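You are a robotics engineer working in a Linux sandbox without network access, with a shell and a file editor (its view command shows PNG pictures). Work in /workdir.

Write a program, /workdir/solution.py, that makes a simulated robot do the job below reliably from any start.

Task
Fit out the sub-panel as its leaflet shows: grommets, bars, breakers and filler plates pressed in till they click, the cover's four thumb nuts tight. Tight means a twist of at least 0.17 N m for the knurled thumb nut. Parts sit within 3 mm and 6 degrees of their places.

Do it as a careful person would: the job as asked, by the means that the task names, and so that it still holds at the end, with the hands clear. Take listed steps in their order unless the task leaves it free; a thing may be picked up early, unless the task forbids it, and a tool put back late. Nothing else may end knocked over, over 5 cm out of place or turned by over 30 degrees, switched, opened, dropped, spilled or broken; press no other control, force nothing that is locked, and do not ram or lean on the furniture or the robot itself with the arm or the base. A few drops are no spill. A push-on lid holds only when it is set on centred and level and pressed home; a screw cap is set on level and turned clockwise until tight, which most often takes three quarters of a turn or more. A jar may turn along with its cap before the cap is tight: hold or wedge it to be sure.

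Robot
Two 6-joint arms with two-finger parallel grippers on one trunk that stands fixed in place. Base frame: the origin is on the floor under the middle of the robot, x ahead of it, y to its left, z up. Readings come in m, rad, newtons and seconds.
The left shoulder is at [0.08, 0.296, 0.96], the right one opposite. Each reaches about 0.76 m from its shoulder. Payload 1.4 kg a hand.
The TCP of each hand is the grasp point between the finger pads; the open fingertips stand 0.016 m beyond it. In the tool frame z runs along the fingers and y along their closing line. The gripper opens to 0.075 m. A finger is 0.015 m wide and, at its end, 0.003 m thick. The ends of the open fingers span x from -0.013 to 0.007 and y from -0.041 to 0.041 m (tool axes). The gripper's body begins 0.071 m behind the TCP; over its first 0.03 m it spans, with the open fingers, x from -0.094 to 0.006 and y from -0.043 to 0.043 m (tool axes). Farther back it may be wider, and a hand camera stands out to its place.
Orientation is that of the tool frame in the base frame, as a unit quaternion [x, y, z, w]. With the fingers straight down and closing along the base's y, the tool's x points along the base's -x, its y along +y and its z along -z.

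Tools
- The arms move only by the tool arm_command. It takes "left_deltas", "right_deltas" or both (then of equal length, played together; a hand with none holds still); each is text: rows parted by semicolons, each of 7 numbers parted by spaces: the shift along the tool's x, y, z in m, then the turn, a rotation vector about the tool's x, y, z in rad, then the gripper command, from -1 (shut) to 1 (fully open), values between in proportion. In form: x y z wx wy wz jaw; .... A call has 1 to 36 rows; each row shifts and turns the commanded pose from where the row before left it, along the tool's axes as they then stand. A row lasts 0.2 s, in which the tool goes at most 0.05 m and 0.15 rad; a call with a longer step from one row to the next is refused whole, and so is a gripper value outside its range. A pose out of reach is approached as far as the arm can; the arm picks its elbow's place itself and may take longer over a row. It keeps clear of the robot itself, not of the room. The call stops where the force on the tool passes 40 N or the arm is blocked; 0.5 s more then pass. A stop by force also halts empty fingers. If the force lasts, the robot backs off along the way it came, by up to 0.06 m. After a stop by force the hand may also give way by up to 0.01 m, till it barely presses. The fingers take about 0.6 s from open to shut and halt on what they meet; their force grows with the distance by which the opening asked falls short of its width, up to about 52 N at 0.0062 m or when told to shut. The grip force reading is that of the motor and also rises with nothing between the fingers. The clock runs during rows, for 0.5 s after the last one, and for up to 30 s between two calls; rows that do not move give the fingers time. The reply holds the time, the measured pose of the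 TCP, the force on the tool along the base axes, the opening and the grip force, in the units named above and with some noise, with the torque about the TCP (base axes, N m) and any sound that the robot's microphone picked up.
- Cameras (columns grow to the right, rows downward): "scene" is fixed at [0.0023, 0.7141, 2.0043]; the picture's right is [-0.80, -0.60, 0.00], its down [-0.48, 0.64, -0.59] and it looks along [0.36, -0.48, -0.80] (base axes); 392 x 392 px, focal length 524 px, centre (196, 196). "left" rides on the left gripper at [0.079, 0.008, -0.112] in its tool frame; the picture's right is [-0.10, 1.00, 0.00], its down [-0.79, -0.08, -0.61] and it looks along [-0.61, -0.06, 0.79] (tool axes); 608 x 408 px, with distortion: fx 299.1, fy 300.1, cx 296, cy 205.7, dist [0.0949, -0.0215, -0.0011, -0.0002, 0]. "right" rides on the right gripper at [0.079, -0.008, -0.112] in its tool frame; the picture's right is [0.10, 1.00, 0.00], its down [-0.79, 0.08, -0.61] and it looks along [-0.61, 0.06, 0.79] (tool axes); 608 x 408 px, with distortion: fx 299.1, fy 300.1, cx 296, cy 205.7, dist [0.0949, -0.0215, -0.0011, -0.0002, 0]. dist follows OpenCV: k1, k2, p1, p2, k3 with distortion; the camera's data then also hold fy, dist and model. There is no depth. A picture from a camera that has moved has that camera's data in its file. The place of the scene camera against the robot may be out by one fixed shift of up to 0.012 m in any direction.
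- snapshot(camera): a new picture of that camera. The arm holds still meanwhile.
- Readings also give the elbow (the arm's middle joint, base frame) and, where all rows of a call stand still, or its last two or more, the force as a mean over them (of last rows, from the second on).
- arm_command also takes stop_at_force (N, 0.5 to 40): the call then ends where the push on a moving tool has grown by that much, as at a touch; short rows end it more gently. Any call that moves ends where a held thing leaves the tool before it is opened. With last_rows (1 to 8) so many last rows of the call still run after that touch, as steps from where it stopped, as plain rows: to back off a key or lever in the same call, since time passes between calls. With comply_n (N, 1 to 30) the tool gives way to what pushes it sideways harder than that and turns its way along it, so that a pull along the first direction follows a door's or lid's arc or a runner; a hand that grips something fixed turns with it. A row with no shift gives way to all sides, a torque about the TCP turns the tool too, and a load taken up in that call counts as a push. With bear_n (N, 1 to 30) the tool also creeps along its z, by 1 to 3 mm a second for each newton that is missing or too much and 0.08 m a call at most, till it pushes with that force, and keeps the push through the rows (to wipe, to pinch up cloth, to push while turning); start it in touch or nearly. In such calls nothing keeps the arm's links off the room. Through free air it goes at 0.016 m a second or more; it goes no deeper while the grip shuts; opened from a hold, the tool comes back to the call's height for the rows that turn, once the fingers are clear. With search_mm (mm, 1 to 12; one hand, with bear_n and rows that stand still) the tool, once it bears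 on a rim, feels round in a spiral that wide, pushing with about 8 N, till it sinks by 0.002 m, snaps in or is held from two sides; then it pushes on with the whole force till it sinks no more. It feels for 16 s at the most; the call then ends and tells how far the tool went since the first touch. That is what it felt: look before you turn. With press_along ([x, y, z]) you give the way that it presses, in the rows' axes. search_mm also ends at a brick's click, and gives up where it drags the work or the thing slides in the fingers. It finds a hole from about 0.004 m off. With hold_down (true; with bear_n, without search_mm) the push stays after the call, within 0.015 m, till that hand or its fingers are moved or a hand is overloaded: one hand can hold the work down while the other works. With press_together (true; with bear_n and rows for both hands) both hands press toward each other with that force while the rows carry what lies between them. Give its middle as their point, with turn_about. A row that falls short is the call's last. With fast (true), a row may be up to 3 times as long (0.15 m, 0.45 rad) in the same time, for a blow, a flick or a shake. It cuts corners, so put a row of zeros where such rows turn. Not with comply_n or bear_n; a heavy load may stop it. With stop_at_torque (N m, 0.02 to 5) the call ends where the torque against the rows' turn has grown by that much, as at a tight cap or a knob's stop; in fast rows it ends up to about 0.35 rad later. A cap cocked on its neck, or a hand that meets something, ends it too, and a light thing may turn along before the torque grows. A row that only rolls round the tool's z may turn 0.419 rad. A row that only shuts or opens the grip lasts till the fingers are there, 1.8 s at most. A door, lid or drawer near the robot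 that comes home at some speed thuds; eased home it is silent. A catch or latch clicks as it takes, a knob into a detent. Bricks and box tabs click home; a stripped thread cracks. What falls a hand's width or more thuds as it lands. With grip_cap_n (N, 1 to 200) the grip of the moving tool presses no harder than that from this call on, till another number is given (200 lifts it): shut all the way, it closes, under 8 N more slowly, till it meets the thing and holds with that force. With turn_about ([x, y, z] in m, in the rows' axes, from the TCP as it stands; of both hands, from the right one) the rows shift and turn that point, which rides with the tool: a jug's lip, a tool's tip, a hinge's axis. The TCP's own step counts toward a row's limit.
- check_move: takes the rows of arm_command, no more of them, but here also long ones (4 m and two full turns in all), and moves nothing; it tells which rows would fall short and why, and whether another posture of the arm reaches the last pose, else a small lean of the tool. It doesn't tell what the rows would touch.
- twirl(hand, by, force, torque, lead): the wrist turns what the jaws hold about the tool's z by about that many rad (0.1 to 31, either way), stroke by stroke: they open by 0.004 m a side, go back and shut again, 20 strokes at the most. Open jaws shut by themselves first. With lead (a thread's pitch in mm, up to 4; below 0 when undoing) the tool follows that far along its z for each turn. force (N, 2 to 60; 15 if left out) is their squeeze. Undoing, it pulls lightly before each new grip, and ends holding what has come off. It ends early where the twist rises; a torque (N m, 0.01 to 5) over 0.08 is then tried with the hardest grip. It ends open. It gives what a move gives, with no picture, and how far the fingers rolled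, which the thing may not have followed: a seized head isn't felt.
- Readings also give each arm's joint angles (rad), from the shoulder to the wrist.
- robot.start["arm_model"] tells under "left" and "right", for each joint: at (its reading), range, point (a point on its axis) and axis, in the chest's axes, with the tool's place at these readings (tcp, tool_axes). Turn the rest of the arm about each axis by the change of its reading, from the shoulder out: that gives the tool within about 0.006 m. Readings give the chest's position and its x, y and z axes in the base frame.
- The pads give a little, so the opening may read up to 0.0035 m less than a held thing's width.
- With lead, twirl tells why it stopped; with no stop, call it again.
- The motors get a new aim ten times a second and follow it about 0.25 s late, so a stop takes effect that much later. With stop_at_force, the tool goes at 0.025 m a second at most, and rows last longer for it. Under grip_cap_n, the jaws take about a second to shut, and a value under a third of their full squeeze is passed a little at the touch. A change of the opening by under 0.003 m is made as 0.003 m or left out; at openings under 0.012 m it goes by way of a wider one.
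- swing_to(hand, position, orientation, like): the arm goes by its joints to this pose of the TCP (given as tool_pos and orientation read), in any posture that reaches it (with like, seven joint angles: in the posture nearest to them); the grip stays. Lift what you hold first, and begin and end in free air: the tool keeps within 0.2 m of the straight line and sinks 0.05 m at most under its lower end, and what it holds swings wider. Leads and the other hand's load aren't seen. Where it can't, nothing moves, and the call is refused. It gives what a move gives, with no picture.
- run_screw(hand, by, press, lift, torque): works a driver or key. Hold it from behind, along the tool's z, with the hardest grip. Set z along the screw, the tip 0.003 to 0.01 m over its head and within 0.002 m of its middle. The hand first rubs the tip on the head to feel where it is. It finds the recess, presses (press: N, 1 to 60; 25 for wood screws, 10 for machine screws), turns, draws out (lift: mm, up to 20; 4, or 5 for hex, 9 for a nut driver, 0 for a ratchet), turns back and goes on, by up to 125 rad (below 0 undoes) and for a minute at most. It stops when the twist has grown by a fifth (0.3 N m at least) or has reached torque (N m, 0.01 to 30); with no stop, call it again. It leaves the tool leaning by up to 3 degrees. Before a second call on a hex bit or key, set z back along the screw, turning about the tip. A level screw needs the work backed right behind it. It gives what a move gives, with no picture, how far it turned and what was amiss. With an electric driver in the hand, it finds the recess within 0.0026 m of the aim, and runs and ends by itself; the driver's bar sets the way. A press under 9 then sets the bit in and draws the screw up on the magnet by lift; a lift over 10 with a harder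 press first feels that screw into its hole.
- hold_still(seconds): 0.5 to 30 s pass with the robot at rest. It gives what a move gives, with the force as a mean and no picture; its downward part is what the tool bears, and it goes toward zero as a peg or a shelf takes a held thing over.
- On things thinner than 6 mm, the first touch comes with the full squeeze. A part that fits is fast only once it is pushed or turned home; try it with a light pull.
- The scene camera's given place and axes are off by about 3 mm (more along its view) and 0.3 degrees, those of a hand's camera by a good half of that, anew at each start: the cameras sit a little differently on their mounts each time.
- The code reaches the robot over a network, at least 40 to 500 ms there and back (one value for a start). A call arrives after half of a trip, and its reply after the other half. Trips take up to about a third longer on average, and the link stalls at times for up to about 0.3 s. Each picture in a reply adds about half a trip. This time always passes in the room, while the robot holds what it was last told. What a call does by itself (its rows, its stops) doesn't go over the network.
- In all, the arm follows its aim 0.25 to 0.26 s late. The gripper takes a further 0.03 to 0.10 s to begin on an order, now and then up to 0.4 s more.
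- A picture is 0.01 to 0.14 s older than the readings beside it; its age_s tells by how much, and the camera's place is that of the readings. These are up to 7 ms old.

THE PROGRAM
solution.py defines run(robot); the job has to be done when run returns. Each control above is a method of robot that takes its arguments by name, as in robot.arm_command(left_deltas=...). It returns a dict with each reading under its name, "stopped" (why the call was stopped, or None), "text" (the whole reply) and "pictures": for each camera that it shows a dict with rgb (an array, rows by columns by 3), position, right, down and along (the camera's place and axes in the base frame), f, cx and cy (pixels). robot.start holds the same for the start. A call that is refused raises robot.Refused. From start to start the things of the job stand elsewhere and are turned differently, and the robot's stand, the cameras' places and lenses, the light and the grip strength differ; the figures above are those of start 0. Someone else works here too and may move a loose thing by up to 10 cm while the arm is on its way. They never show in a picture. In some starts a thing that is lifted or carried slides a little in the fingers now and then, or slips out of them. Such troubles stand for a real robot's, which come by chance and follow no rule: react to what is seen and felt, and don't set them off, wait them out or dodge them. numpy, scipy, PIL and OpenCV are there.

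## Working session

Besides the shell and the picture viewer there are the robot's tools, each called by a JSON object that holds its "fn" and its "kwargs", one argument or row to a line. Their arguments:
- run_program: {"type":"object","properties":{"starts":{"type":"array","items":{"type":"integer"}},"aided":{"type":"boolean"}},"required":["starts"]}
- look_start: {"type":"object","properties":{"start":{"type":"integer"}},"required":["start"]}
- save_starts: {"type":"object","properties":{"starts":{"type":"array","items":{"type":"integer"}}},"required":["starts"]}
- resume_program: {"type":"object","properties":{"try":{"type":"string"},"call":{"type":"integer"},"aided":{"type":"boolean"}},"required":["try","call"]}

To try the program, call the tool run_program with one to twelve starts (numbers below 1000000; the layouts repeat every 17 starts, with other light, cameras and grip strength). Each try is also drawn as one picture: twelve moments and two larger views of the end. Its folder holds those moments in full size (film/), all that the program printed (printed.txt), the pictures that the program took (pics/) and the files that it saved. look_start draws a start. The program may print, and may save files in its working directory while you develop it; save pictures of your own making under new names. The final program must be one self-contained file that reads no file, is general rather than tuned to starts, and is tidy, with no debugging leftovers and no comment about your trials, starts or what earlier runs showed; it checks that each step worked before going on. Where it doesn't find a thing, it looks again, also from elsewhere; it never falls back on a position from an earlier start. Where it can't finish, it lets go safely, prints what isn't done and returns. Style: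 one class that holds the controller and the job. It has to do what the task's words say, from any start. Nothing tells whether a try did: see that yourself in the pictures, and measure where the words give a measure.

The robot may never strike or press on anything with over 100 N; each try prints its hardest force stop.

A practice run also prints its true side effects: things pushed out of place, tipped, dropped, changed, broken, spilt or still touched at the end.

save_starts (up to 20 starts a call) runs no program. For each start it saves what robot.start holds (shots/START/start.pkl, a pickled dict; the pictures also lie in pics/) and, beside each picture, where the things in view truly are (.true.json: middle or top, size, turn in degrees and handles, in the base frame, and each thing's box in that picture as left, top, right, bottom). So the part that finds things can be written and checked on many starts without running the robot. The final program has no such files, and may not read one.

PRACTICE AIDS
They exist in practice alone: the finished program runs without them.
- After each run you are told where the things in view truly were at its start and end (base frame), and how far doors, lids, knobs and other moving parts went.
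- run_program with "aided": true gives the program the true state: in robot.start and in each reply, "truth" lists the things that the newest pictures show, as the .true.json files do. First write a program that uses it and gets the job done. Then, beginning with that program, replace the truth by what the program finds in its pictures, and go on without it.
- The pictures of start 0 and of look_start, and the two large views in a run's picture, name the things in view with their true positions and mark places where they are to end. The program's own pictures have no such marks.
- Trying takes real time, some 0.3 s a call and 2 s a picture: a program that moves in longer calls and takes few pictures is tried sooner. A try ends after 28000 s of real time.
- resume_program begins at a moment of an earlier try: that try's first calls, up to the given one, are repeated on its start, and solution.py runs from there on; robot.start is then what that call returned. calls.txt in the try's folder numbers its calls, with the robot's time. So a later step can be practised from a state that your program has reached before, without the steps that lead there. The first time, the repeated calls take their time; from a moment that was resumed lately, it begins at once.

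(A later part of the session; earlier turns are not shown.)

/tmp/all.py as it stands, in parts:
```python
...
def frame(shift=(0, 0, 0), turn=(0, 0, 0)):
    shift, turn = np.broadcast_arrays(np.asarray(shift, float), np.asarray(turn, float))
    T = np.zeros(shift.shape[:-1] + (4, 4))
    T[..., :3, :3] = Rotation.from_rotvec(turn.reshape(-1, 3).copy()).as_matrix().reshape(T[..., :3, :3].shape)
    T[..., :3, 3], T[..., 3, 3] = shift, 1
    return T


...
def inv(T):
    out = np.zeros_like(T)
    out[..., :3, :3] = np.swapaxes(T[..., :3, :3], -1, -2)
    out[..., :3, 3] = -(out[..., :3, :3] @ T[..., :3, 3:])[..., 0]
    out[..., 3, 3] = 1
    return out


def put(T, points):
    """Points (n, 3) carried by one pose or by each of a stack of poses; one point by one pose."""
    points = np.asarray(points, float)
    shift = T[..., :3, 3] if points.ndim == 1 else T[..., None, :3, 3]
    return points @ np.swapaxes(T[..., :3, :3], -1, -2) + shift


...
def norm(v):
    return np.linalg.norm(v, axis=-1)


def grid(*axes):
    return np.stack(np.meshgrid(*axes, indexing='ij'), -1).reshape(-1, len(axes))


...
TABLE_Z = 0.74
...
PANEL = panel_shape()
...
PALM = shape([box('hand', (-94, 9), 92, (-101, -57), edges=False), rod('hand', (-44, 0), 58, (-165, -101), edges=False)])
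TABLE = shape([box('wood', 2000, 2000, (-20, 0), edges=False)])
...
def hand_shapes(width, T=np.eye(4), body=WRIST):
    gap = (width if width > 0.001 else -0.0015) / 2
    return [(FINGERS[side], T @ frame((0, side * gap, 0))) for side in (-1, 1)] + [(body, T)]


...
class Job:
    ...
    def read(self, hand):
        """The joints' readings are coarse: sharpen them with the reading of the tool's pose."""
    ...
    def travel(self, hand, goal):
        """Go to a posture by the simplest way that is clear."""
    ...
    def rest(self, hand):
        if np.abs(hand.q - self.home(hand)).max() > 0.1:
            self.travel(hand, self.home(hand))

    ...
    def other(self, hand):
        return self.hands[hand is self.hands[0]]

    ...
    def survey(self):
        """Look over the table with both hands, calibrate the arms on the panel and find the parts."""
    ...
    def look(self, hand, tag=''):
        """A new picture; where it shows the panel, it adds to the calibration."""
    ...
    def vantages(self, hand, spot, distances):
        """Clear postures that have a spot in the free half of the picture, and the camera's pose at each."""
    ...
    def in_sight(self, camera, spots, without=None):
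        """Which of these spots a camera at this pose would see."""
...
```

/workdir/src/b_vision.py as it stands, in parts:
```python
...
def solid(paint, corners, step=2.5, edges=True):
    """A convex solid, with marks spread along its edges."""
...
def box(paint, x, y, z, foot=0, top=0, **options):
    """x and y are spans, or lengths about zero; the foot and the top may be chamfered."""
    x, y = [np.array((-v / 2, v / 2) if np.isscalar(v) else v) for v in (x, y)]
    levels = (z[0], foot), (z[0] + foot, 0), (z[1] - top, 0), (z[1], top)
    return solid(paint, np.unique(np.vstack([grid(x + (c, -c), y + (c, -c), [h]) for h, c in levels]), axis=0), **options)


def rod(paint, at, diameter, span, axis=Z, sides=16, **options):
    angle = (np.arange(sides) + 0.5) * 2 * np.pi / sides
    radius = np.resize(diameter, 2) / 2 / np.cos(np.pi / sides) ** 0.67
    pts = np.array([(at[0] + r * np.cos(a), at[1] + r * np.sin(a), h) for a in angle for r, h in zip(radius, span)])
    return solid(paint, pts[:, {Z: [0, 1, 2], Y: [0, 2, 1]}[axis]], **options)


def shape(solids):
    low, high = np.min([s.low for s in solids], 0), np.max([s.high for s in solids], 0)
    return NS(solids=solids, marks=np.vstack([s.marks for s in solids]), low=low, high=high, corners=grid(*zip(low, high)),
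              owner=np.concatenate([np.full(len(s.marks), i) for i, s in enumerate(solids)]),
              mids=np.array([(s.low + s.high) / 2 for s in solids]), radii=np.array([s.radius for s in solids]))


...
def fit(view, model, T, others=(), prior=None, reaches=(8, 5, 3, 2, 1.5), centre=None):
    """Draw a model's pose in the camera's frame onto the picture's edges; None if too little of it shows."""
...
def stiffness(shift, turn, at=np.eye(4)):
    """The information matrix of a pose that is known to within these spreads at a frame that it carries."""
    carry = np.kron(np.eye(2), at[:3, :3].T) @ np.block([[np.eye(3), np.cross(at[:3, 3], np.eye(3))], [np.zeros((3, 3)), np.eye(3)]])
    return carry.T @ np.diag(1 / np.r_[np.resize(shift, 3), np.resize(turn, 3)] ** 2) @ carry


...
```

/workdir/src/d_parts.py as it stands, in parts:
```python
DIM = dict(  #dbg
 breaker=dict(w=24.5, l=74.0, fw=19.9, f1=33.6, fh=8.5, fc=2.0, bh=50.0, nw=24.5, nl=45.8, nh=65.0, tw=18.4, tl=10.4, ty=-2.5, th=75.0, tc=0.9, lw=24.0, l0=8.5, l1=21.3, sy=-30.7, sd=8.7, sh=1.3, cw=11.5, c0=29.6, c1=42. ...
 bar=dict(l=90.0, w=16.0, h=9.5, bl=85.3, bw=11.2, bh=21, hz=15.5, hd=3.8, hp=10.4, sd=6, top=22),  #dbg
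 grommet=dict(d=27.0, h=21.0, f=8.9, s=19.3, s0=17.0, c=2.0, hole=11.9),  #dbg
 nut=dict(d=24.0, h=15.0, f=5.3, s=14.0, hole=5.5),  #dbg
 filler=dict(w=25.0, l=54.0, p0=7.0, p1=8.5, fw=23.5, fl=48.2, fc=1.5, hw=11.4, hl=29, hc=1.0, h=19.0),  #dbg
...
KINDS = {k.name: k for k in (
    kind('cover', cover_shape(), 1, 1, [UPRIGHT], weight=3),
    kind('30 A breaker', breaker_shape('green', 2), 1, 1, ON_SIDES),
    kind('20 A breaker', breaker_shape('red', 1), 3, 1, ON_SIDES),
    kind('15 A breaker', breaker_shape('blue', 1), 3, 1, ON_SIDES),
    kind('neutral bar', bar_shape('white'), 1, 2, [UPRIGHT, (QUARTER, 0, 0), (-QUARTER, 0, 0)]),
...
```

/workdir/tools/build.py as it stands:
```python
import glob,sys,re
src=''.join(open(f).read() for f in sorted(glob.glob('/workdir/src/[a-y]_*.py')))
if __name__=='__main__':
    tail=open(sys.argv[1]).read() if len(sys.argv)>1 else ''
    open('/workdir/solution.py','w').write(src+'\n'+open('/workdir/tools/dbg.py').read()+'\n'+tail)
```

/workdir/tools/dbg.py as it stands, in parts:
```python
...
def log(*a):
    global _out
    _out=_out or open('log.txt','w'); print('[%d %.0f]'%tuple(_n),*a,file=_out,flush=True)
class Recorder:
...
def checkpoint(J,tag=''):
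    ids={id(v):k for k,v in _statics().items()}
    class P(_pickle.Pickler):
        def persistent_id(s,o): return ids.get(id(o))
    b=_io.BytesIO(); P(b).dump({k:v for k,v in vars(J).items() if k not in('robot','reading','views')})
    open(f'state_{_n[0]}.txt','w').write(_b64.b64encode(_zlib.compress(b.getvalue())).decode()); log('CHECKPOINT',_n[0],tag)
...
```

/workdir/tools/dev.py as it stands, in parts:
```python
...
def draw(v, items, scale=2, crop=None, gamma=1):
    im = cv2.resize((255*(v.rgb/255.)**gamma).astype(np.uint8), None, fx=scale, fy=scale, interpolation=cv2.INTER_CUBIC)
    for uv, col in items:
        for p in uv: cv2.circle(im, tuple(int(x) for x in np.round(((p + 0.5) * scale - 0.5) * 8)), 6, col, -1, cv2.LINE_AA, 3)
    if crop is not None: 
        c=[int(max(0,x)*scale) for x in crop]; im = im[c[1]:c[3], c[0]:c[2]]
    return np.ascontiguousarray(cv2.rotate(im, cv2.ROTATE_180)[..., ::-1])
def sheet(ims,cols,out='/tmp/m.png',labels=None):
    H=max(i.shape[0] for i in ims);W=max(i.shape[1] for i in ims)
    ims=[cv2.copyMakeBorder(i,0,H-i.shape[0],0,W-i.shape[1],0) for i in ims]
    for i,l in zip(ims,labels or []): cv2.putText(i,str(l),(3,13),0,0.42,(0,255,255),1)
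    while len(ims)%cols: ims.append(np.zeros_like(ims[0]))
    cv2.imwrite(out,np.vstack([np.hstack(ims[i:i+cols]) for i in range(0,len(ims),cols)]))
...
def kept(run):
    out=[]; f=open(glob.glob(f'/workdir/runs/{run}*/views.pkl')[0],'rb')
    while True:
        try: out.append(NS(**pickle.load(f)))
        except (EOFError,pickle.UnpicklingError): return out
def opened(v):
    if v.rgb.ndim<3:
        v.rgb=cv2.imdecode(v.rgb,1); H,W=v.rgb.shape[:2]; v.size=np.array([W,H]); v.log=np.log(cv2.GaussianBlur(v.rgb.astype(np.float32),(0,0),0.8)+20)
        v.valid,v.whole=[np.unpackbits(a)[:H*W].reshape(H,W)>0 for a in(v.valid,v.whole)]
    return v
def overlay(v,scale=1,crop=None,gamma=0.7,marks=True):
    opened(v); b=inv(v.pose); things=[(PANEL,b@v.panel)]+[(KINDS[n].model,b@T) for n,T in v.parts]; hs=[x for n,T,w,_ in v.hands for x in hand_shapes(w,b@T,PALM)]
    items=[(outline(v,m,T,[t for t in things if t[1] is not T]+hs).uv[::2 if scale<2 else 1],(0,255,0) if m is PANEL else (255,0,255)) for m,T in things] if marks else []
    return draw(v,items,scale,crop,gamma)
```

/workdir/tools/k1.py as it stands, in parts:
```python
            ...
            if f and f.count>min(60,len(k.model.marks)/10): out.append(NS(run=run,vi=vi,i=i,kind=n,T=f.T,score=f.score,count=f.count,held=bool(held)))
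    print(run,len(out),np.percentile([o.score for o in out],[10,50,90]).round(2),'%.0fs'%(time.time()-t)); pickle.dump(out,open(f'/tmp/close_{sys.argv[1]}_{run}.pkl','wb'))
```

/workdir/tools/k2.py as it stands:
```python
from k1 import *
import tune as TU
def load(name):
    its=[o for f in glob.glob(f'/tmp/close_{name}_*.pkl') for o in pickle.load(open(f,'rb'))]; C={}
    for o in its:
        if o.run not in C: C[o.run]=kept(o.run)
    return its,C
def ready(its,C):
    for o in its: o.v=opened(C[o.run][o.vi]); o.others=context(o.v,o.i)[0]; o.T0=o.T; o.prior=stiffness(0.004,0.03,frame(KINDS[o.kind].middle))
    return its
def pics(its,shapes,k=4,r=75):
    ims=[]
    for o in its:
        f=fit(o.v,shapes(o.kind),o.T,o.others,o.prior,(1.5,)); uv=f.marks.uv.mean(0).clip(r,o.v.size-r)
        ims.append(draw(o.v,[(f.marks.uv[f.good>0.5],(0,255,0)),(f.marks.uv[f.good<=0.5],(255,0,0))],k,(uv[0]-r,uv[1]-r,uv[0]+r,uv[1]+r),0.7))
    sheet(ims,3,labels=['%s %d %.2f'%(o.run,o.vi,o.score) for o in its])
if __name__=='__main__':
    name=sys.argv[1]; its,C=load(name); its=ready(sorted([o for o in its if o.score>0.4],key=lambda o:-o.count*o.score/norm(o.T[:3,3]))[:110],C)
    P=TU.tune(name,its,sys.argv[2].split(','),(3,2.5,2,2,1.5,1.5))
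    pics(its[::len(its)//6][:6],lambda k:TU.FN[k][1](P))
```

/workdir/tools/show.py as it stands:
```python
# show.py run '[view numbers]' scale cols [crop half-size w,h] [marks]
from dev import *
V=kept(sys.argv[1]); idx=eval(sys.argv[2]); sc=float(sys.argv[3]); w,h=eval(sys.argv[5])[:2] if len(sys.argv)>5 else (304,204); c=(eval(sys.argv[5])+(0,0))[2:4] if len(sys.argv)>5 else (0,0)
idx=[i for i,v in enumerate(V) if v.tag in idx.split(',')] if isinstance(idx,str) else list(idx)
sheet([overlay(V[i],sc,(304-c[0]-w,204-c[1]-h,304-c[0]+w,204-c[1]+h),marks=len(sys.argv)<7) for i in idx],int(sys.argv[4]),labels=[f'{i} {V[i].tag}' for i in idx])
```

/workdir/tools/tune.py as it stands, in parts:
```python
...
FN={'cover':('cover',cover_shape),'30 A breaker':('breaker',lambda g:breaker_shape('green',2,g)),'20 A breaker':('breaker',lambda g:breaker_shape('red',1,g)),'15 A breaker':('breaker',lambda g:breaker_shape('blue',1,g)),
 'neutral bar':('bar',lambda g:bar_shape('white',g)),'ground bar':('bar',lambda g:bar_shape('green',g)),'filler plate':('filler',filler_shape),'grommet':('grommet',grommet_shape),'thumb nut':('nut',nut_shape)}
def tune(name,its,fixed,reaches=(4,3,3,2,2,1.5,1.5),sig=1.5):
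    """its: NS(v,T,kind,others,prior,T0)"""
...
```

```bash
cd /workdir/tools; sed -i 's/np.percentile(\[o.score for o in out\],/np.percentile([o.score for o in out] or [0],/' k1.py; export OMP_NUM_THREADS=1 OPENBLAS_NUM_THREADS=1; python3 k1.py grommet 020_start8; (timeout 250 python3 k2.py filler w,l,h; cp /tmp/m.png /tmp/m1.png; timeout 250 python3 k2.py grommet d,h; timeout 250 python3 k2.py nut d,h;) 2>&1 | tail -12;  (timeout 250 python3 k2.py bar l,w,top,sd;  timeout 250 python3 k2.py cover w,d,h,t) 2>&1 | tail
```

```text
020_start8 10 [0.57 0.63 0.71] 1s
filler 30 score [0.48 0.61 0.71]
   filler=dict(w=25.0, l=54.0, p0=8.6, p1=8.8, fw=24.4, fl=47.8, fc=1.8, hw=11.1, hl=28.6, hc=0.7, h=19.0)
   sd fw:0.19 fl:0.27 fc:0.16
grommet 43 score [0.67 0.8  0.88]
   grommet=dict(d=27.0, h=21.0, f=9.0, s=20.9, s0=17.8, c=1.6, hole=13.2)
   sd f:0.16 s:0.28 s0:0.47 c:0.26
nut 22 score [0.49 0.66 0.78]
   nut=dict(d=24.0, h=15.0, f=5.0, s=14.4, hole=5.8)
   sd f:0.24 s:0.76
bar 38 score [0.63 0.73 0.8 ]
   bar=dict(l=90.0, w=16.0, h=10.0, bl=85.6, bw=11.0, bh=21.7, hz=15.8, hd=4.8, hp=10.5, sd=6.0, top=22.0)
   sd bl:0.17
cover 43 score [0.48 0.61 0.74]
   cover=dict(w=330.0, d=210.0, t=1.5, wx=132.1, w0=-7.1, w1=42.5, yl=149.5, y0=66.8, y1=82.0, ll=201.2, l0=-90.3, l1=-53.9, hl=68.3, h0=-36.5, h1=-22.7, hc=1.8, h=22.0, hx=147.2, hy=87.1, hd=8.2)
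   sd wx:0.16 yl:0.29 ll:0.33 hl:0.20 hx:0.15 hd:0.18
```

View /tmp/m1.png

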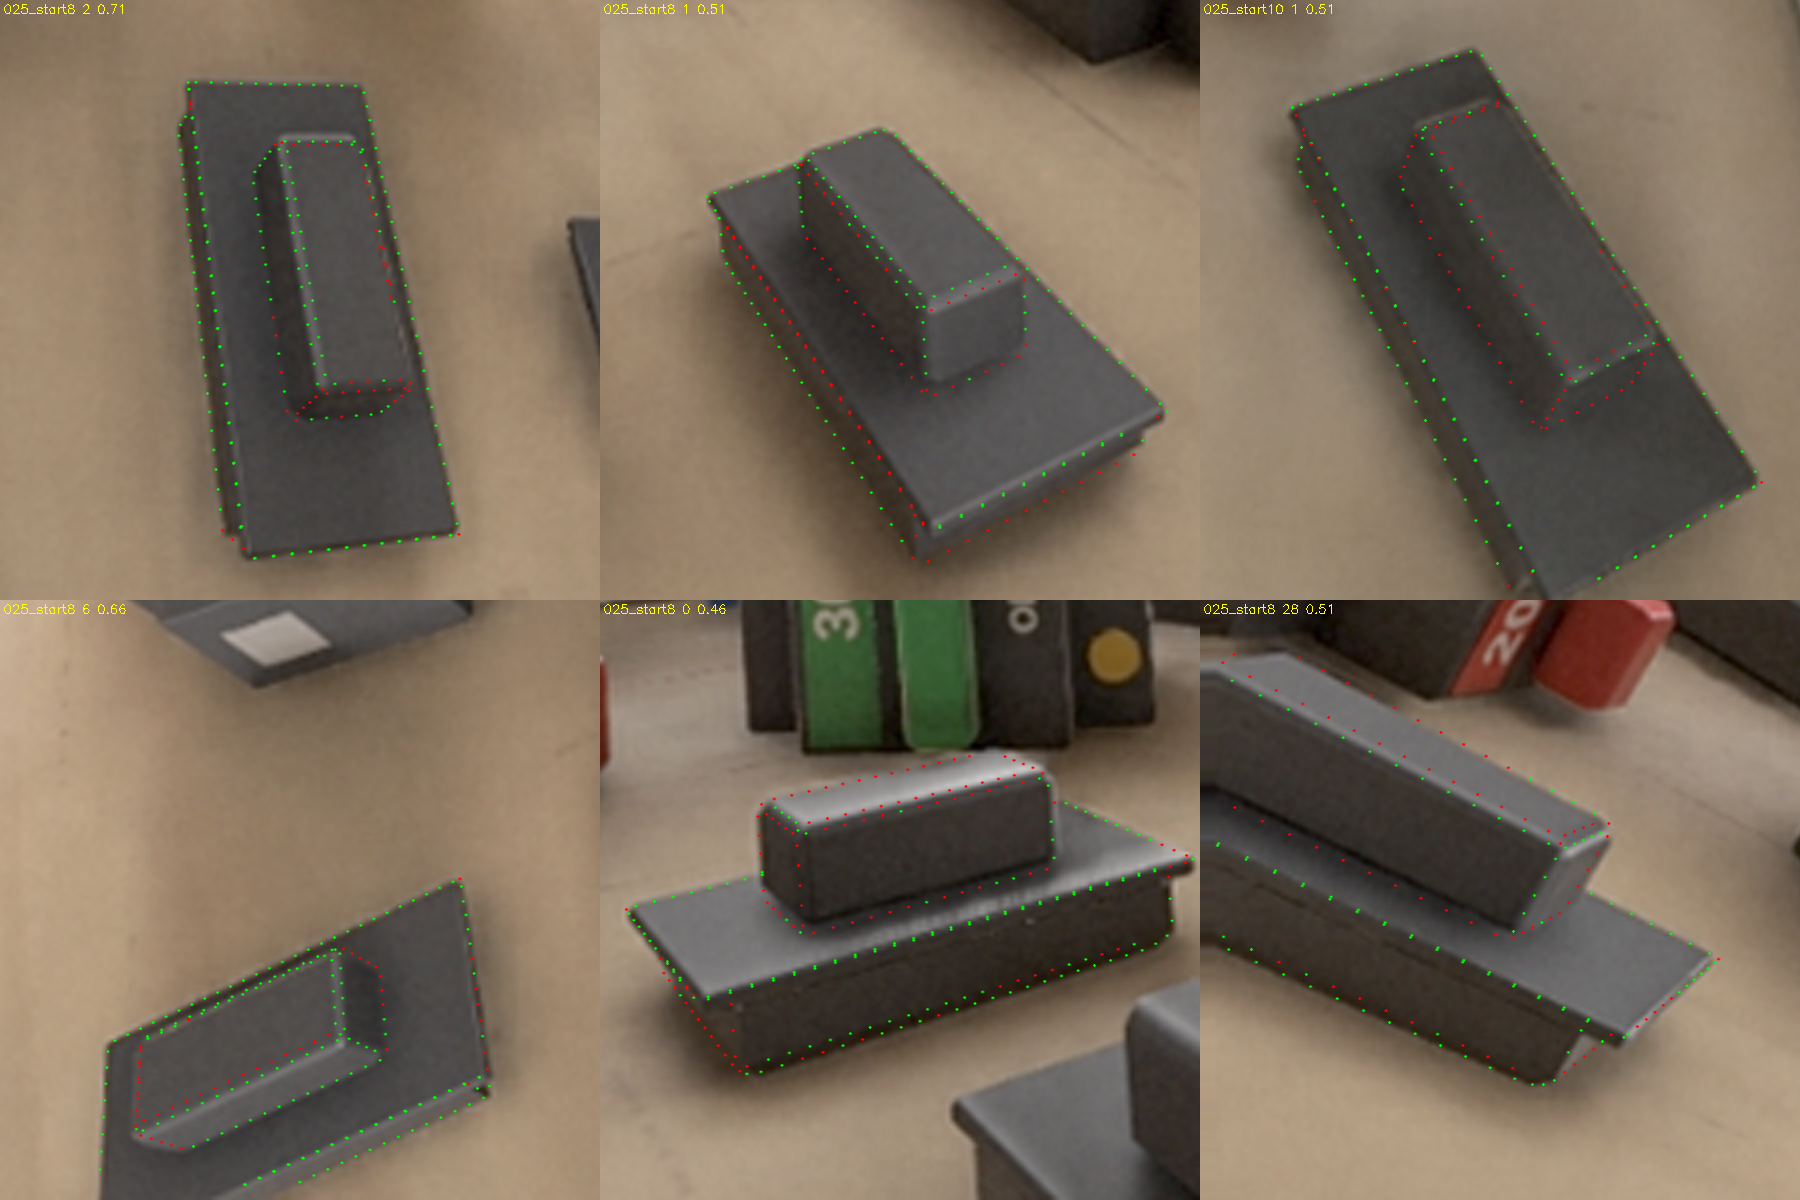

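```bash
cd /workdir; cat tools/k3.py; python3 - <<'E'
import re
s=open('src/d_parts.py').read()
for new in ("bar=dict(l=90.0, w=16.0, h=10.0, bl=85.6, bw=11.0, bh=21.7, hz=15.8, hd=4.8, hp=10.5, sd=6.0, top=22.0)","grommet=dict(d=27.0, h=21.0, f=9.0, s=20.7, s0=17.8, c=1.6, hole=13.2)","nut=dict(d=24.0, h=15.0, f=5.0, s=14.2, hole=5.8)",
 "filler=dict(w=25.0, l=54.0, p0=7.5, p1=9.0, fw=24.4, fl=47.8, fc=1.7, hw=11.2, hl=28.8, hc=0.8, h=19.0)",
 "cover=dict(w=330.0, d=210.0, t=1.5, wx=132.1, w0=-7.1, w1=42.5, yl=149.5, y0=66.8, y1=82.0, ll=201.2, l0=-90.3, l1=-53.9, hl=68.3, h0=-36.7, h1=-22.5, hc=1.8, h=22.0, hx=147.2, hy=87.1, hd=8.2)"):
    s=re.sub(new.split('(')[0]+r'\([^)]*\)',new,s,1)
s=s.replace(", weight=3)",")")
open('src/d_parts.py','w').write(s)
E
cat > /tmp/x.py <<'E'
def run(robot):
    J=Job(Recorder(robot)); J.survey(); checkpoint(J,'s')
    for hand in J.hands:
      J.rest(J.other(hand))
      for at in ((-0.09,0.02,0.01),(0.09,0.02,0.01),(0,-0.06,0.005),(0,0.08,0.0)):
        spot=put(J.panel,at)
        Q,C=J.vantages(hand,spot,(0.05,0.08,0.12))
        ok=np.array([J.in_sight(c,spot[None])[0] for c in C]); Q,C=Q[ok],C[ok]
        d=C[:,:3,3]-spot; r=norm(d); d/=r[:,None]; used=[]
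        for k in range(4):
            sc=(np.min([norm(d-d[u]) for u in used],0) if used else 2+d@J.panel[:3,1])/r
            used.append(sc.argmax()); J.travel(hand,Q[used[-1]]); v=J.look(hand,'panel'); log((d[used[-1]]@J.panel[:3,:3]).round(2),r[used[-1]].round(3))
    checkpoint(J,'e')
E
python3 tools/build.py /tmp/x.py
```

```text
from k2 import *
import t5
exec(open('/tmp/panel_new.py').read())
DIM['panel']=dict(w=165.0,d=105.0,h=61,wall=3,fl=4,bw=180.3,bd=118.5,ph=22,rx=134,sy=16,r0=-24,r1=54,sz=10,rz=14.5,rh=17,rt=0.8,qy=36,qw=2.4,qx=133,rw=2.7,ax=65,al=49.7,ay=-64,aw=12.7,ah=7.5,ex=131,ey=72,et=3,tx=147,ty=87,td=5,th=18,hx=75,hy=81,hd=20.4,pitch=26.2,cw=13,c0=24.4,c1=47.4)
TU.DIM['panel']=DIM['panel']; TU.FN['panel']=('panel',panel_shape)
its=[]
for run in ('020','021_start6','021_start8','021_start10'):
    last=np.eye(4)
    for vi,v in enumerate(kept(run)):
        b=inv(v.pose); C=b@v.panel
        if norm(twist(inv(last)@C)*(1,1,1,.1,.1,.1))<0.02: continue
        last=C; opened(v); others=[(TABLE,b@frame((0,0,TABLE_Z-0.012)))]+[(KINDS[n].model,b@T) for n,T in v.parts]+[x for n,T,w,_ in v.hands for x in hand_shapes(w,b@T,PALM)]
        f=fit(v,PANEL,C,others)
        if f and f.score>0.42 and f.count>250: its.append(NS(v=v,T=f.T,T0=f.T,kind='panel',others=others,prior=stiffness(0.02,0.1),run=run,vi=vi))
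print(len(its))
for s in (0,2,6,9,11,13):
    J,V=t5.calibrated(s)
    for v in V:
        f=fit(v,PANEL,inv(v.pose)@J.panel)
        if f and f.score>0.5 and f.count>600: its.append(NS(v=v,T=f.T,T0=f.T,kind='panel',others=[(TABLE,inv(v.pose)@frame((0,0,TABLE_Z-0.012)))],prior=stiffness(0.02,0.1),run=str(s),vi=0))
print(len(its))
P=TU.tune('panel',its,['w','d','rt','et','qw','wall'],(3,2.5,2,2,1.5,1.5),sig=1.0)
sh=panel_shape(P); ims=[]
for o in [its[i] for i in (2,9,len(its)//4,len(its)//2-9)]:
    f=fit(o.v,sh,o.T,o.others); ims.append(draw(o.v,[(f.marks.uv[f.good>0.5],(0,255,0)),(f.marks.uv[f.good<=0.5],(255,0,0))],1.6,(0,0,608,330),0.6))
sheet(ims,2); pickle.dump(P,open('/tmp/panelP.pkl','wb'))<stdin>:6: DeprecationWarning: 'count' is passed as positional argument
```

{"fn": "run_program", "kwargs": {
  "starts": [6,10]
}}

```text
start 6: the program ran to its end; ended at 197 s after 90 calls; force stops 0; side effects: none; picture: runs/026_start6/film.png
truly, at the start (base frame, m): panel cover middle [0.368, -0.357, 0.751], turned 13.0 degrees; cable grommet middle [0.32, 0.493, 0.75], turned 137.0 degrees; cable grommet middle [0.289, -0.171, 0.75], turned 81.0 degrees; cable grommet middle [0.204, 0.077, 0.75], turned -67.0 degrees; neutral bar middle [0.323, 0.344, 0.748], turned 103.0 degrees; ground bar middle [0.421, 0.469, 0.748], turned 134.0 degrees; twenty amp breaker middle [0.506, 0.194, 0.777], turned -121.0 degrees; fifteen amp breaker middle [0.482, 0.257, 0.777], turned -95.0 degrees; fifteen amp breaker middle [0.527, 0.34, 0.752], turned -112.0 degrees; twenty amp breaker middle [0.529, 0.443, 0.752], turned -160.0 degrees; fifteen amp breaker middle [0.242, 0.015, 0.752], turned 56.0 degrees; twenty amp breaker middle [0.285,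 0.192, 0.752], turned 32.0 degrees; thirty amp breaker middle [0.408, 0.349, 0.766], turned 82.0 degrees; knurled thumb nut middle [0.287, -0.036, 0.747], turned 99.0 degrees; knurled thumb nut middle [0.202, -0.048, 0.747], turned -14.0 degrees; knurled thumb nut middle [0.256, 0.101, 0.747], turned 64.0 degrees
truly, at the end (base frame, m): panel cover middle [0.368, -0.357, 0.751], turned 13.0 degrees; cable grommet middle [0.32, 0.493, 0.75], turned 137.0 degrees; cable grommet middle [0.289, -0.171, 0.75], turned 81.0 degrees; cable grommet middle [0.204, 0.077, 0.75], turned -67.0 degrees; neutral bar middle [0.323, 0.344, 0.748], turned 103.0 degrees; ground bar middle [0.421, 0.469, 0.748], turned 134.0 degrees; twenty amp breaker middle [0.506, 0.194, 0.777], turned -121.0 degrees; fifteen amp breaker middle [0.482, 0.257, 0.777], turned -95.0 degrees; fifteen amp breaker middle [0.527, 0.34, 0.752], turned -112.0 degrees; twenty amp breaker middle [0.529, 0.443, 0.752], turned -160.0 degrees; fifteen amp breaker middle [0.242, 0.015, 0.752], turned 56.0 degrees; twenty amp breaker middle [0.285, 0.192, 0.752], turned 32.0 degrees; thirty amp breaker middle [0.408, 0.349, 0.766], turned 82.0 degrees; knurled thumb nut middle [0.287, -0.036, 0.747], turned 99.0 degrees; knurled thumb nut middle [0.202, -0.048, 0.747], turned -14.0 degrees; knurled thumb nut middle [0.256, 0.101, 0.747], turned 64.0 degrees

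start 10: the program ran to its end; ended at 201 s after 90 calls; force stops 0; side effects: none; picture: runs/026_start10/film.png
truly, at the start (base frame, m): panel cover middle [0.44, -0.435, 0.751], turned -10.0 degrees; cable grommet middle [0.327, -0.214, 0.75], turned 85.0 degrees; cable grommet middle [0.33, 0.137, 0.75], turned 3.0 degrees; cable grommet middle [0.394, -0.228, 0.75], turned 175.0 degrees; neutral bar middle [0.315, 0.467, 0.748], turned -55.0 degrees; ground bar middle [0.355, 0.354, 0.751], turned -90.0 degrees; twenty amp breaker middle [0.287, 0.356, 0.752], turned 90.0 degrees; fifteen amp breaker middle [0.435, 0.485, 0.752], turned -67.0 degrees; fifteen amp breaker middle [0.387, 0.189, 0.777], turned -170.0 degrees; twenty amp breaker middle [0.602, 0.392, 0.752], turned -152.0 degrees; fifteen amp breaker middle [0.478, 0.192, 0.752], turned 163.0 degrees; twenty amp breaker middle [0.394, 0.271, 0.752], turned 104.0 degrees; thirty amp breaker middle [0.41, 0.383, 0.766], turned 171.0 degrees; knurled thumb nut middle [0.29, 0.251, 0.747], turned -70.0 degrees; knurled thumb nut middle [0.293, -0.01, 0.747], turned 86.0 degrees; knurled thumb nut middle [0.319, 0.072, 0.747], turned 165.0 degrees
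truly, at the end (base frame, m): panel cover middle [0.44, -0.435, 0.751], turned -10.0 degrees; cable grommet middle [0.327, -0.214, 0.75], turned 85.0 degrees; cable grommet middle [0.33, 0.137, 0.75], turned 3.0 degrees; cable grommet middle [0.394, -0.228, 0.75], turned 175.0 degrees; neutral bar middle [0.315, 0.467, 0.748], turned -55.0 degrees; ground bar middle [0.355, 0.354, 0.751], turned -90.0 degrees; twenty amp breaker middle [0.287, 0.356, 0.752], turned 90.0 degrees; fifteen amp breaker middle [0.435, 0.485, 0.752], turned -67.0 degrees; fifteen amp breaker middle [0.387, 0.189, 0.777], turned -170.0 degrees; twenty amp breaker middle [0.602, 0.392, 0.752], turned -152.0 degrees; fifteen amp breaker middle [0.478, 0.192, 0.752], turned 163.0 degrees; twenty amp breaker middle [0.394, 0.271, 0.752], turned 104.0 degrees; thirty amp breaker middle [0.41, 0.383, 0.766], turned 171.0 degrees; knurled thumb nut middle [0.29, 0.251, 0.747], turned -70.0 degrees; knurled thumb nut middle [0.319, 0.072, 0.747], turned 165.0 degrees; knurled thumb nut middle [0.273, 0.057, 0.747], turned -5.0 degrees
```

```bash
cd /workdir; tools/lg 026_start6 'view\|travel' | head -44; cd tools; python3 show.py 026_start6 '[0,1,8,12,13,20]' 1 3
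```

```text
 CHECKPOINT 24 s
 panel 0.49 1059 [-0. 0.7 1.4 0.5 4.1 -2.8] [-0. 0. 0.3 0.2 1.5 -2.3]
 [-0.42 0.25 0.87] 0.17
 panel 0.57 514 [2. 1.9 1.6 -3.5 0.5 6.] [0.7 0.5 0.5 -4.3 1.6 6.]
 [0.34 -0.71 0.61] 0.171
 panel 0.47 899 [-0.3 -0.5 1. -1.1 -5.3 -2.6] [-0.1 -0.2 0.7 -1.2 -3.9 -1.5]
 [-0.56 -0.51 0.65] 0.17
 panel 0.55 568 [1.1 2.4 0.7 5.4 -2.7 2.6] [0.6 1.9 0.5 3.3 -2.1 2.]
 [0.26 -0.1 0.96] 0.17
 panel 0.48 585 [0.1 1.2 1.2 -0.7 -3.6 -6.5] [-0.1 0.5 0.6 -0.9 -2.3 -5.7]
 [-0.35 0.36 0.87] 0.171
 panel 0.55 484 [-0.6 0.4 -0.6 -2.4 4.3 0.9] [-0.2 0.2 -0.3 -1.1 2. 1.2]
 [-0.1 -0.91 0.39] 0.169
 panel 0.49 576 [1.4 0. 0. 8.8 -4.6 0.4] [1.1 0. -0.2 8.2 -4. -0.]
 [-0.68 -0.34 0.65] 0.17
 panel 0.57 969 [1.7 -0.6 0.5 5.8 -3.5 0.5] [1.4 -0.5 0.4 4.9 -1.9 0.4]
 [0.28 -0.44 0.85] 0.17
 panel 0.47 642 [-0.1 -1. -0.3 -1.3 -8.4 -1.4] [-0.1 -0.7 -0.3 -1.4 -6.9 -1.3]
 [-0.74 0.27 0.61] 0.171
 panel 0.58 772 [0.1 0.3 -0.4 6. -2.6 -2.1] [0. 0.2 -0.4 5. -2.2 -2.]
 [0.29 -0.44 0.85] 0.17
 panel 0.54 851 [0.4 -1.5 0.1 -3.1 0.8 -2.8] [0.3 -1.3 0.1 -2.5 1.1 -2.5]
 [-0.44 -0.34 0.83] 0.17
 panel 0.56 541 [1.8 0.5 0.6 -1.9 5. -3.7] [1.6 0.4 0.4 -2. 5. -3.4]
 [-0.07 0.27 0.96] 0.201
 panel 0.57 945 [0.7 0.4 -0.7 0.6 -3.1 0.2] [0.6 0.3 -0.7 0.1 -2.5 0.2]
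 [-0.41 0.29 0.87] 0.171
 panel 0.52 437 [0.2 -1.2 1.4 -28.5 -1.7 -2.3] [0.3 -1.1 1.5 -28. -1.8 -2.3]
 [0.1 -0.75 0.66] 0.169
 [-0.6 -0.4 0.69] 0.17
 panel 0.48 627 [0. 0.2 0.4 -11.7 -0.8 -2.3] [0. 0.2 0.4 -11.3 -0.9 -2.2]
 [0.36 -0.38 0.85] 0.169
 panel 0.48 623 [-2.8 -0.9 0.1 6.4 3.7 -3.5] [-0.4 -0.3 -0.1 1.9 0.6 -1.8]
 [0.62 0.37 0.69] 0.172
 panel 0.53 472 [-1.1 -1.9 1.1 4.7 -1.3 -8.2] [-0.4 -0.9 0.4 1.2 -2.2 -6.]
 [0. -0.92 0.4] 0.174
 panel 0.57 812 [-2.6 3.4 0.5 6.6 3.7 -1.8] [-1.7 2.5 0.2 4.8 1.7 -1.4]
 [-0.25 -0.14 0.96] 0.173
 panel 0.55 592 [-0.6 1. 0.2 0.4 6.8 3.4] [-0.3 0.5 0. 0.3 5.3 3.2]
 [0.63 -0.41 0.66] 0.173
 panel 0.51 973 [0.6 0.5 0.6 0.9 0.7 3.1] [0.3 0.1 0.5 0.8 0.2 2.5]
 [0.17 0.22 0.96] 0.173
 panel 0.52 646 [0.2 -1.2 -0.3 -1.9 -4.1 3.2] [0.1 -0.7 -0.2 -1.2 -3. 3.1]
 [0.15 -0.89 0.44] 0.173
```

View /tmp/m.png

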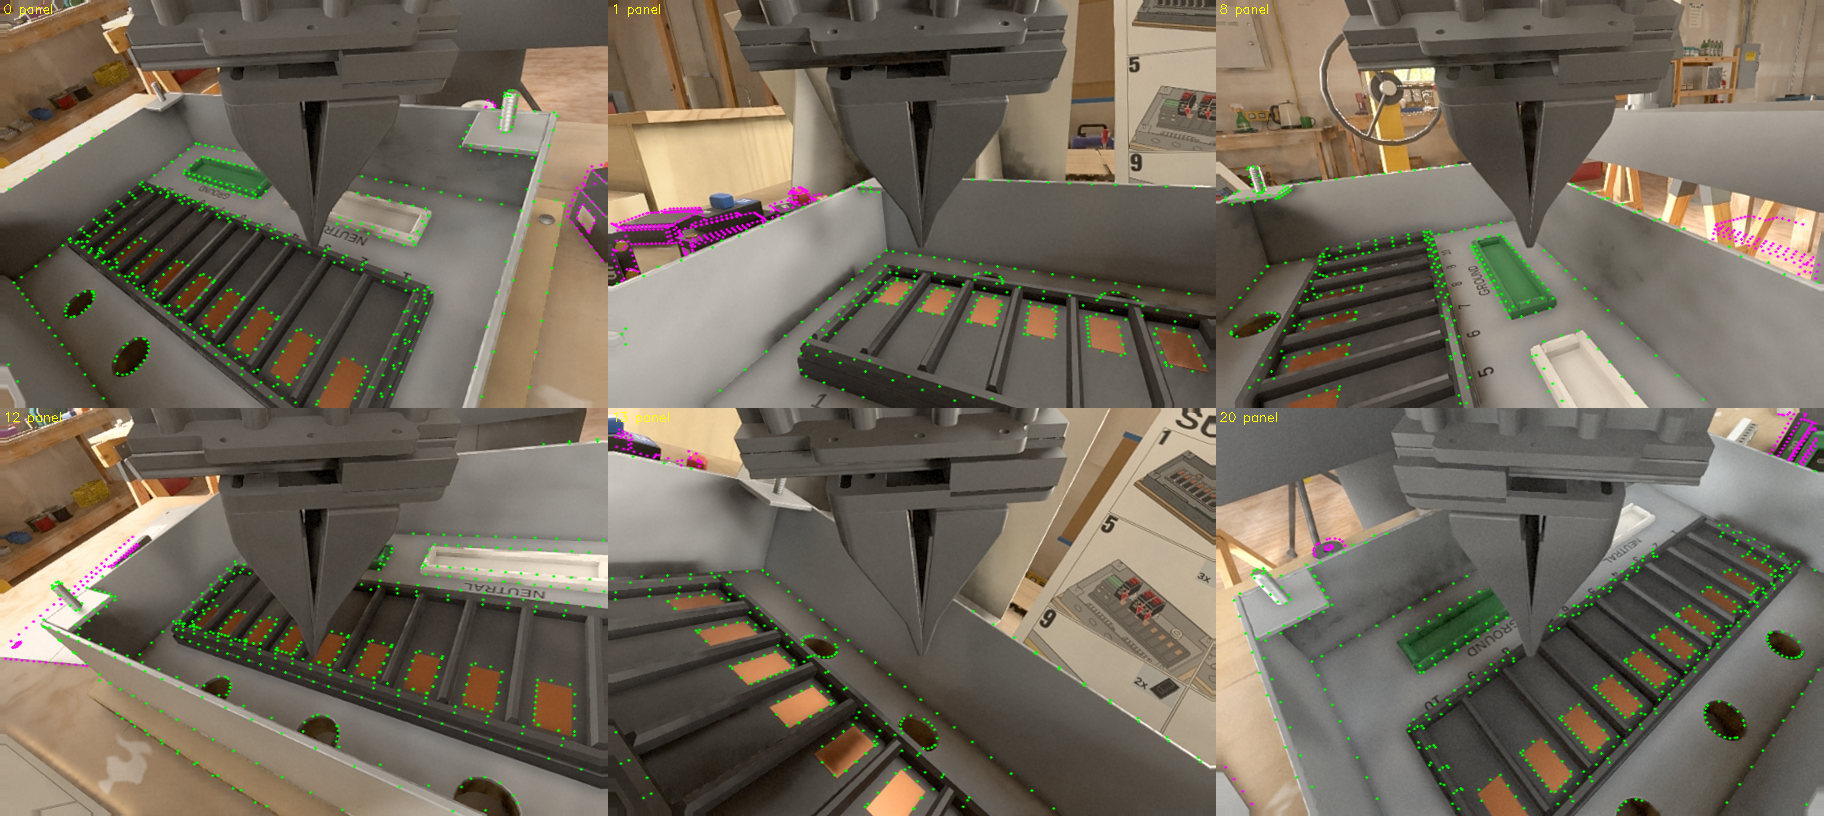

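```bash
cd /workdir/tools; cat /tmp/panel_new.py; python3 - <<'E'
from dev import *
V=kept('026_start6')
sheet([overlay(V[1],3,(170,10,470,180),0.5,False),overlay(V[8],3,(170,10,470,180),0.5,False),overlay(V[0],3,(150,60,450,230),0.5,False),overlay(V[20],3,(150,20,450,190),0.5,False)],2)
E
```

```text
def panel_shape(g=None):
    """x runs to the right, y to the back, z up from the panel's floor."""
    g = NS(**(g or DIM['panel']))
    def ridge(axis, at, half, span):
        pts = [(at + s * w, t, z) for s in (-1, 1) for t in span for w, z in ((half, g.sz), (half, g.rz), (g.rt, g.rh))]
        return np.array(pts)[:, [axis, 1 - axis, 2]]
    solids = [box('steel', 2 * g.w, 2 * g.d, (-g.fl, 0), step=8), box('board', 2 * g.bw, 2 * g.bd, (-g.ph, -g.fl), step=8),
              box('black', 2 * g.rx, (g.r0, g.r1), (0, g.sz), step=5)]
    for s, paint in ((-1, 'white'), (1, 'green')):
        solids += [box('steel', (s * (g.w - g.wall), s * g.w), 2 * g.d, (0, g.h), step=6),
                   box('steel', 2 * g.w, (s * (g.d - g.wall), s * g.d), (0, g.h), step=6),
                   solid('black', ridge(Y, g.sy + s * g.qy, g.qw, (-g.qx, g.qx)), step=6),
                   box(paint, (s * g.ax - g.al, s * g.ax + g.al), (g.ay - g.aw, g.ay + g.aw), (0, g.ah), step=4)]
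    for x, y in grid((-1, 1), (-1, 1)):
        solids += [box('steel', (x * g.ex, x * g.w), (y * g.ey, y * g.d), (g.h - g.et, g.h), step=3),
                   rod('metal', (x * g.tx, y * g.ty), g.td, (g.h, g.h + g.th), sides=12)]
    solids += [rod('hole', (k * g.hx, g.hy), g.hd, (0, 0.1), sides=24) for k in (-1, 0, 1)]
    for k in range(-5, 6):
        x = k * g.pitch
        solids.append(solid('black', ridge(X, x, g.rw, (g.sy - g.qy, g.sy + g.qy)), edges=abs(k) == 5, step=6))
        if k < 5:
            solids.append(box('copper', (x + (g.pitch - g.cw) / 2, x + (g.pitch + g.cw) / 2), (g.c0, g.c1), (g.sz, g.sz + 0.1), step=3))
    return shape(solids)
```

View /tmp/m.png

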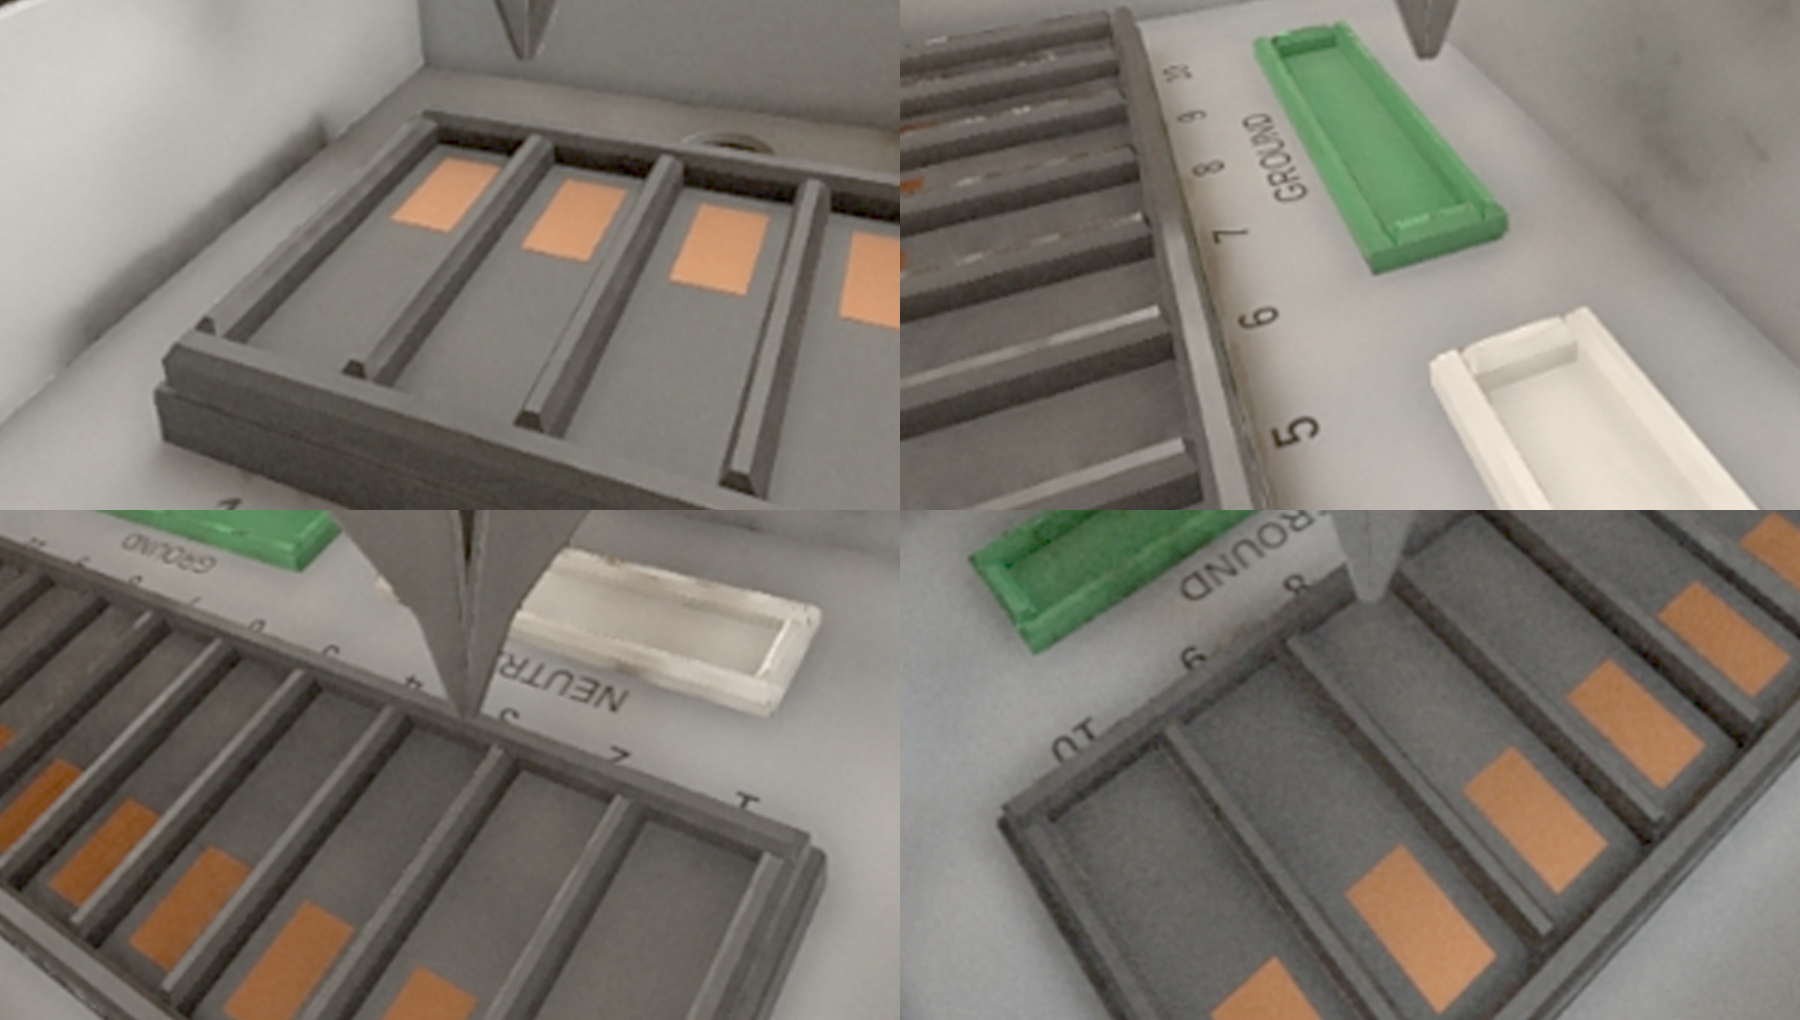

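```bash
cd /workdir/tools; cat > panel_new.py <<'E'
def panel_shape(g=None):
    g = NS(**(g or DIM['panel']))
    def ridge(axis, at, half, span, z0, z1, z2, top):
        pts = [(at + s * w, t, z) for s in (-1, 1) for t in span for w, z in ((half, z0), (half, z1), (top, z2))]
        return np.array(pts)[:, [axis, 1 - axis, 2]]
    solids = [box('steel', 2 * g.w, 2 * g.d, (-g.fl, 0), step=8), box('board', 2 * g.bw, 2 * g.bd, (-g.ph, -g.fl), step=8),
              box('black', 2 * g.rx, (g.r0, g.r1), (0, g.sz), step=5)]
    for s, paint in ((-1, 'white'), (1, 'green')):
        solids += [box('steel', (s * (g.w - g.wall), s * g.w), 2 * g.d, (0, g.h), step=6),
                   box('steel', 2 * g.w, (s * (g.d - g.wall), s * g.d), (0, g.h), step=6),
                   solid('black', ridge(Y, g.sy + s * g.qy, g.qw, (-g.qx, g.qx), g.sz, g.rz, g.rh, g.rt), step=6),
                   box(paint, (s * g.ax - g.al, s * g.ax + g.al), (g.ay - g.aw, g.ay + g.aw), (0, g.ah), top=g.ac, step=4)]
    for x, y in grid((-1, 1), (-1, 1)):
        solids += [box('steel', sorted((x * g.ex, x * g.w)), sorted((y * g.ey, y * g.d)), (g.h - g.et, g.h), step=3),
                   rod('metal', (x * g.tx, y * g.ty), g.td, (g.h, g.h + g.th), sides=12)]
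    solids += [rod('hole', (k * g.hx, g.hy), g.hd, (0, 0.1), sides=24) for k in (-1, 0, 1)]
    for k in range(-5, 6):
        x = k * g.pitch
        solids.append(solid('black', ridge(X, x, g.rw, (g.sy - g.qy, g.sy + g.qy), g.sz, g.rz, g.rh, g.rt), edges=abs(k) == 5, step=6))
        if k < 5:
            solids.append(box('copper', (x + (g.pitch - g.cw) / 2, x + (g.pitch + g.cw) / 2), (g.c0, g.c1), (g.sz, g.sz + 0.1), step=3))
    return shape(solids)
E
cat > k3.py <<'E'
from k2 import *
exec(open('panel_new.py').read())
DIM['panel']=dict(w=165.0,d=105.0,h=61.4,wall=3,fl=3.6,bw=180.1,bd=118.4,ph=21.8,rx=134.8,sy=17.5,r0=-21.5,r1=56.5,sz=10,rz=14,rh=16.5,rt=0.9,qy=36.1,qw=2.5,qx=133,rw=2.5,ax=65,al=49.6,ay=-63.9,aw=12.7,ah=7.7,ac=1.3,ex=131.5,ey=72,et=3,tx=147,ty=87.1,td=5,th=18.2,hx=75,hy=80.7,hd=20.4,pitch=26.2,cw=12.8,c0=24.1,c1=47.1)
TU.DIM['panel']=DIM['panel']; TU.FN['panel']=('panel',panel_shape)
its=[]
for run in ('026_start6','026_start10'):
    for vi,v in enumerate(kept(run)):
        b=inv(v.pose); C=b@v.panel
        opened(v); others=[(TABLE,b@frame((0,0,TABLE_Z-0.012)))]+[(KINDS[n].model,b@T) for n,T in v.parts]+[x for n,T,w,_ in v.hands for x in hand_shapes(w,b@T,PALM)]
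        f=fit(v,PANEL,C,others)
        if f and f.score>0.38 and f.count>250: its.append(NS(v=v,T=f.T,T0=f.T,kind='panel',others=others,prior=stiffness(0.02,0.1),run=run,vi=vi))
print(len(its))
P=TU.tune('panel',its,['w','d','rt'],(4,3,2.5,2,2,1.5,1.5),sig=1.0)
sh=panel_shape(P); ims=[]
for o in [its[i] for i in (0,1,8,19)]:
    f=fit(o.v,sh,o.T,o.others); ims.append(draw(o.v,[(f.marks.uv[f.good>0.5],(0,255,0)),(f.marks.uv[f.good<=0.5],(255,0,0))],1.6,(0,0,608,330),0.6))
sheet(ims,2); pickle.dump(P,open('/tmp/panelP.pkl','wb'))
E
OMP_NUM_THREADS=1 timeout 500 python3 k3.py
```

```text
64
panel 64 score [0.55 0.65 0.7 ]
   panel=dict(w=165.0, d=105.0, h=61.6, wall=2.6, fl=3.2, bw=179.9, bd=118.0, ph=21.9, rx=135.6, sy=17.9, r0=-22.4, r1=58.4, sz=10.1, rz=14.5, rh=15.9, rt=0.9, qy=36.6, qw=3.1, qx=133.0, rw=2.7, ax=65.0, al=50.0, ay=-64.2, aw=12.9, ah=7.6, ac=0.9, ex=132.0, ey=72.2, et=2.4, tx=147.3, ty=87.4, td=5.1, th=18.2, hx=74.9, hy=81.0, hd=21.6, pitch=26.2, cw=12.4, c0=24.7, c1=47.2)
   sd fl:0.26 ph:0.49 qx:0.17
```

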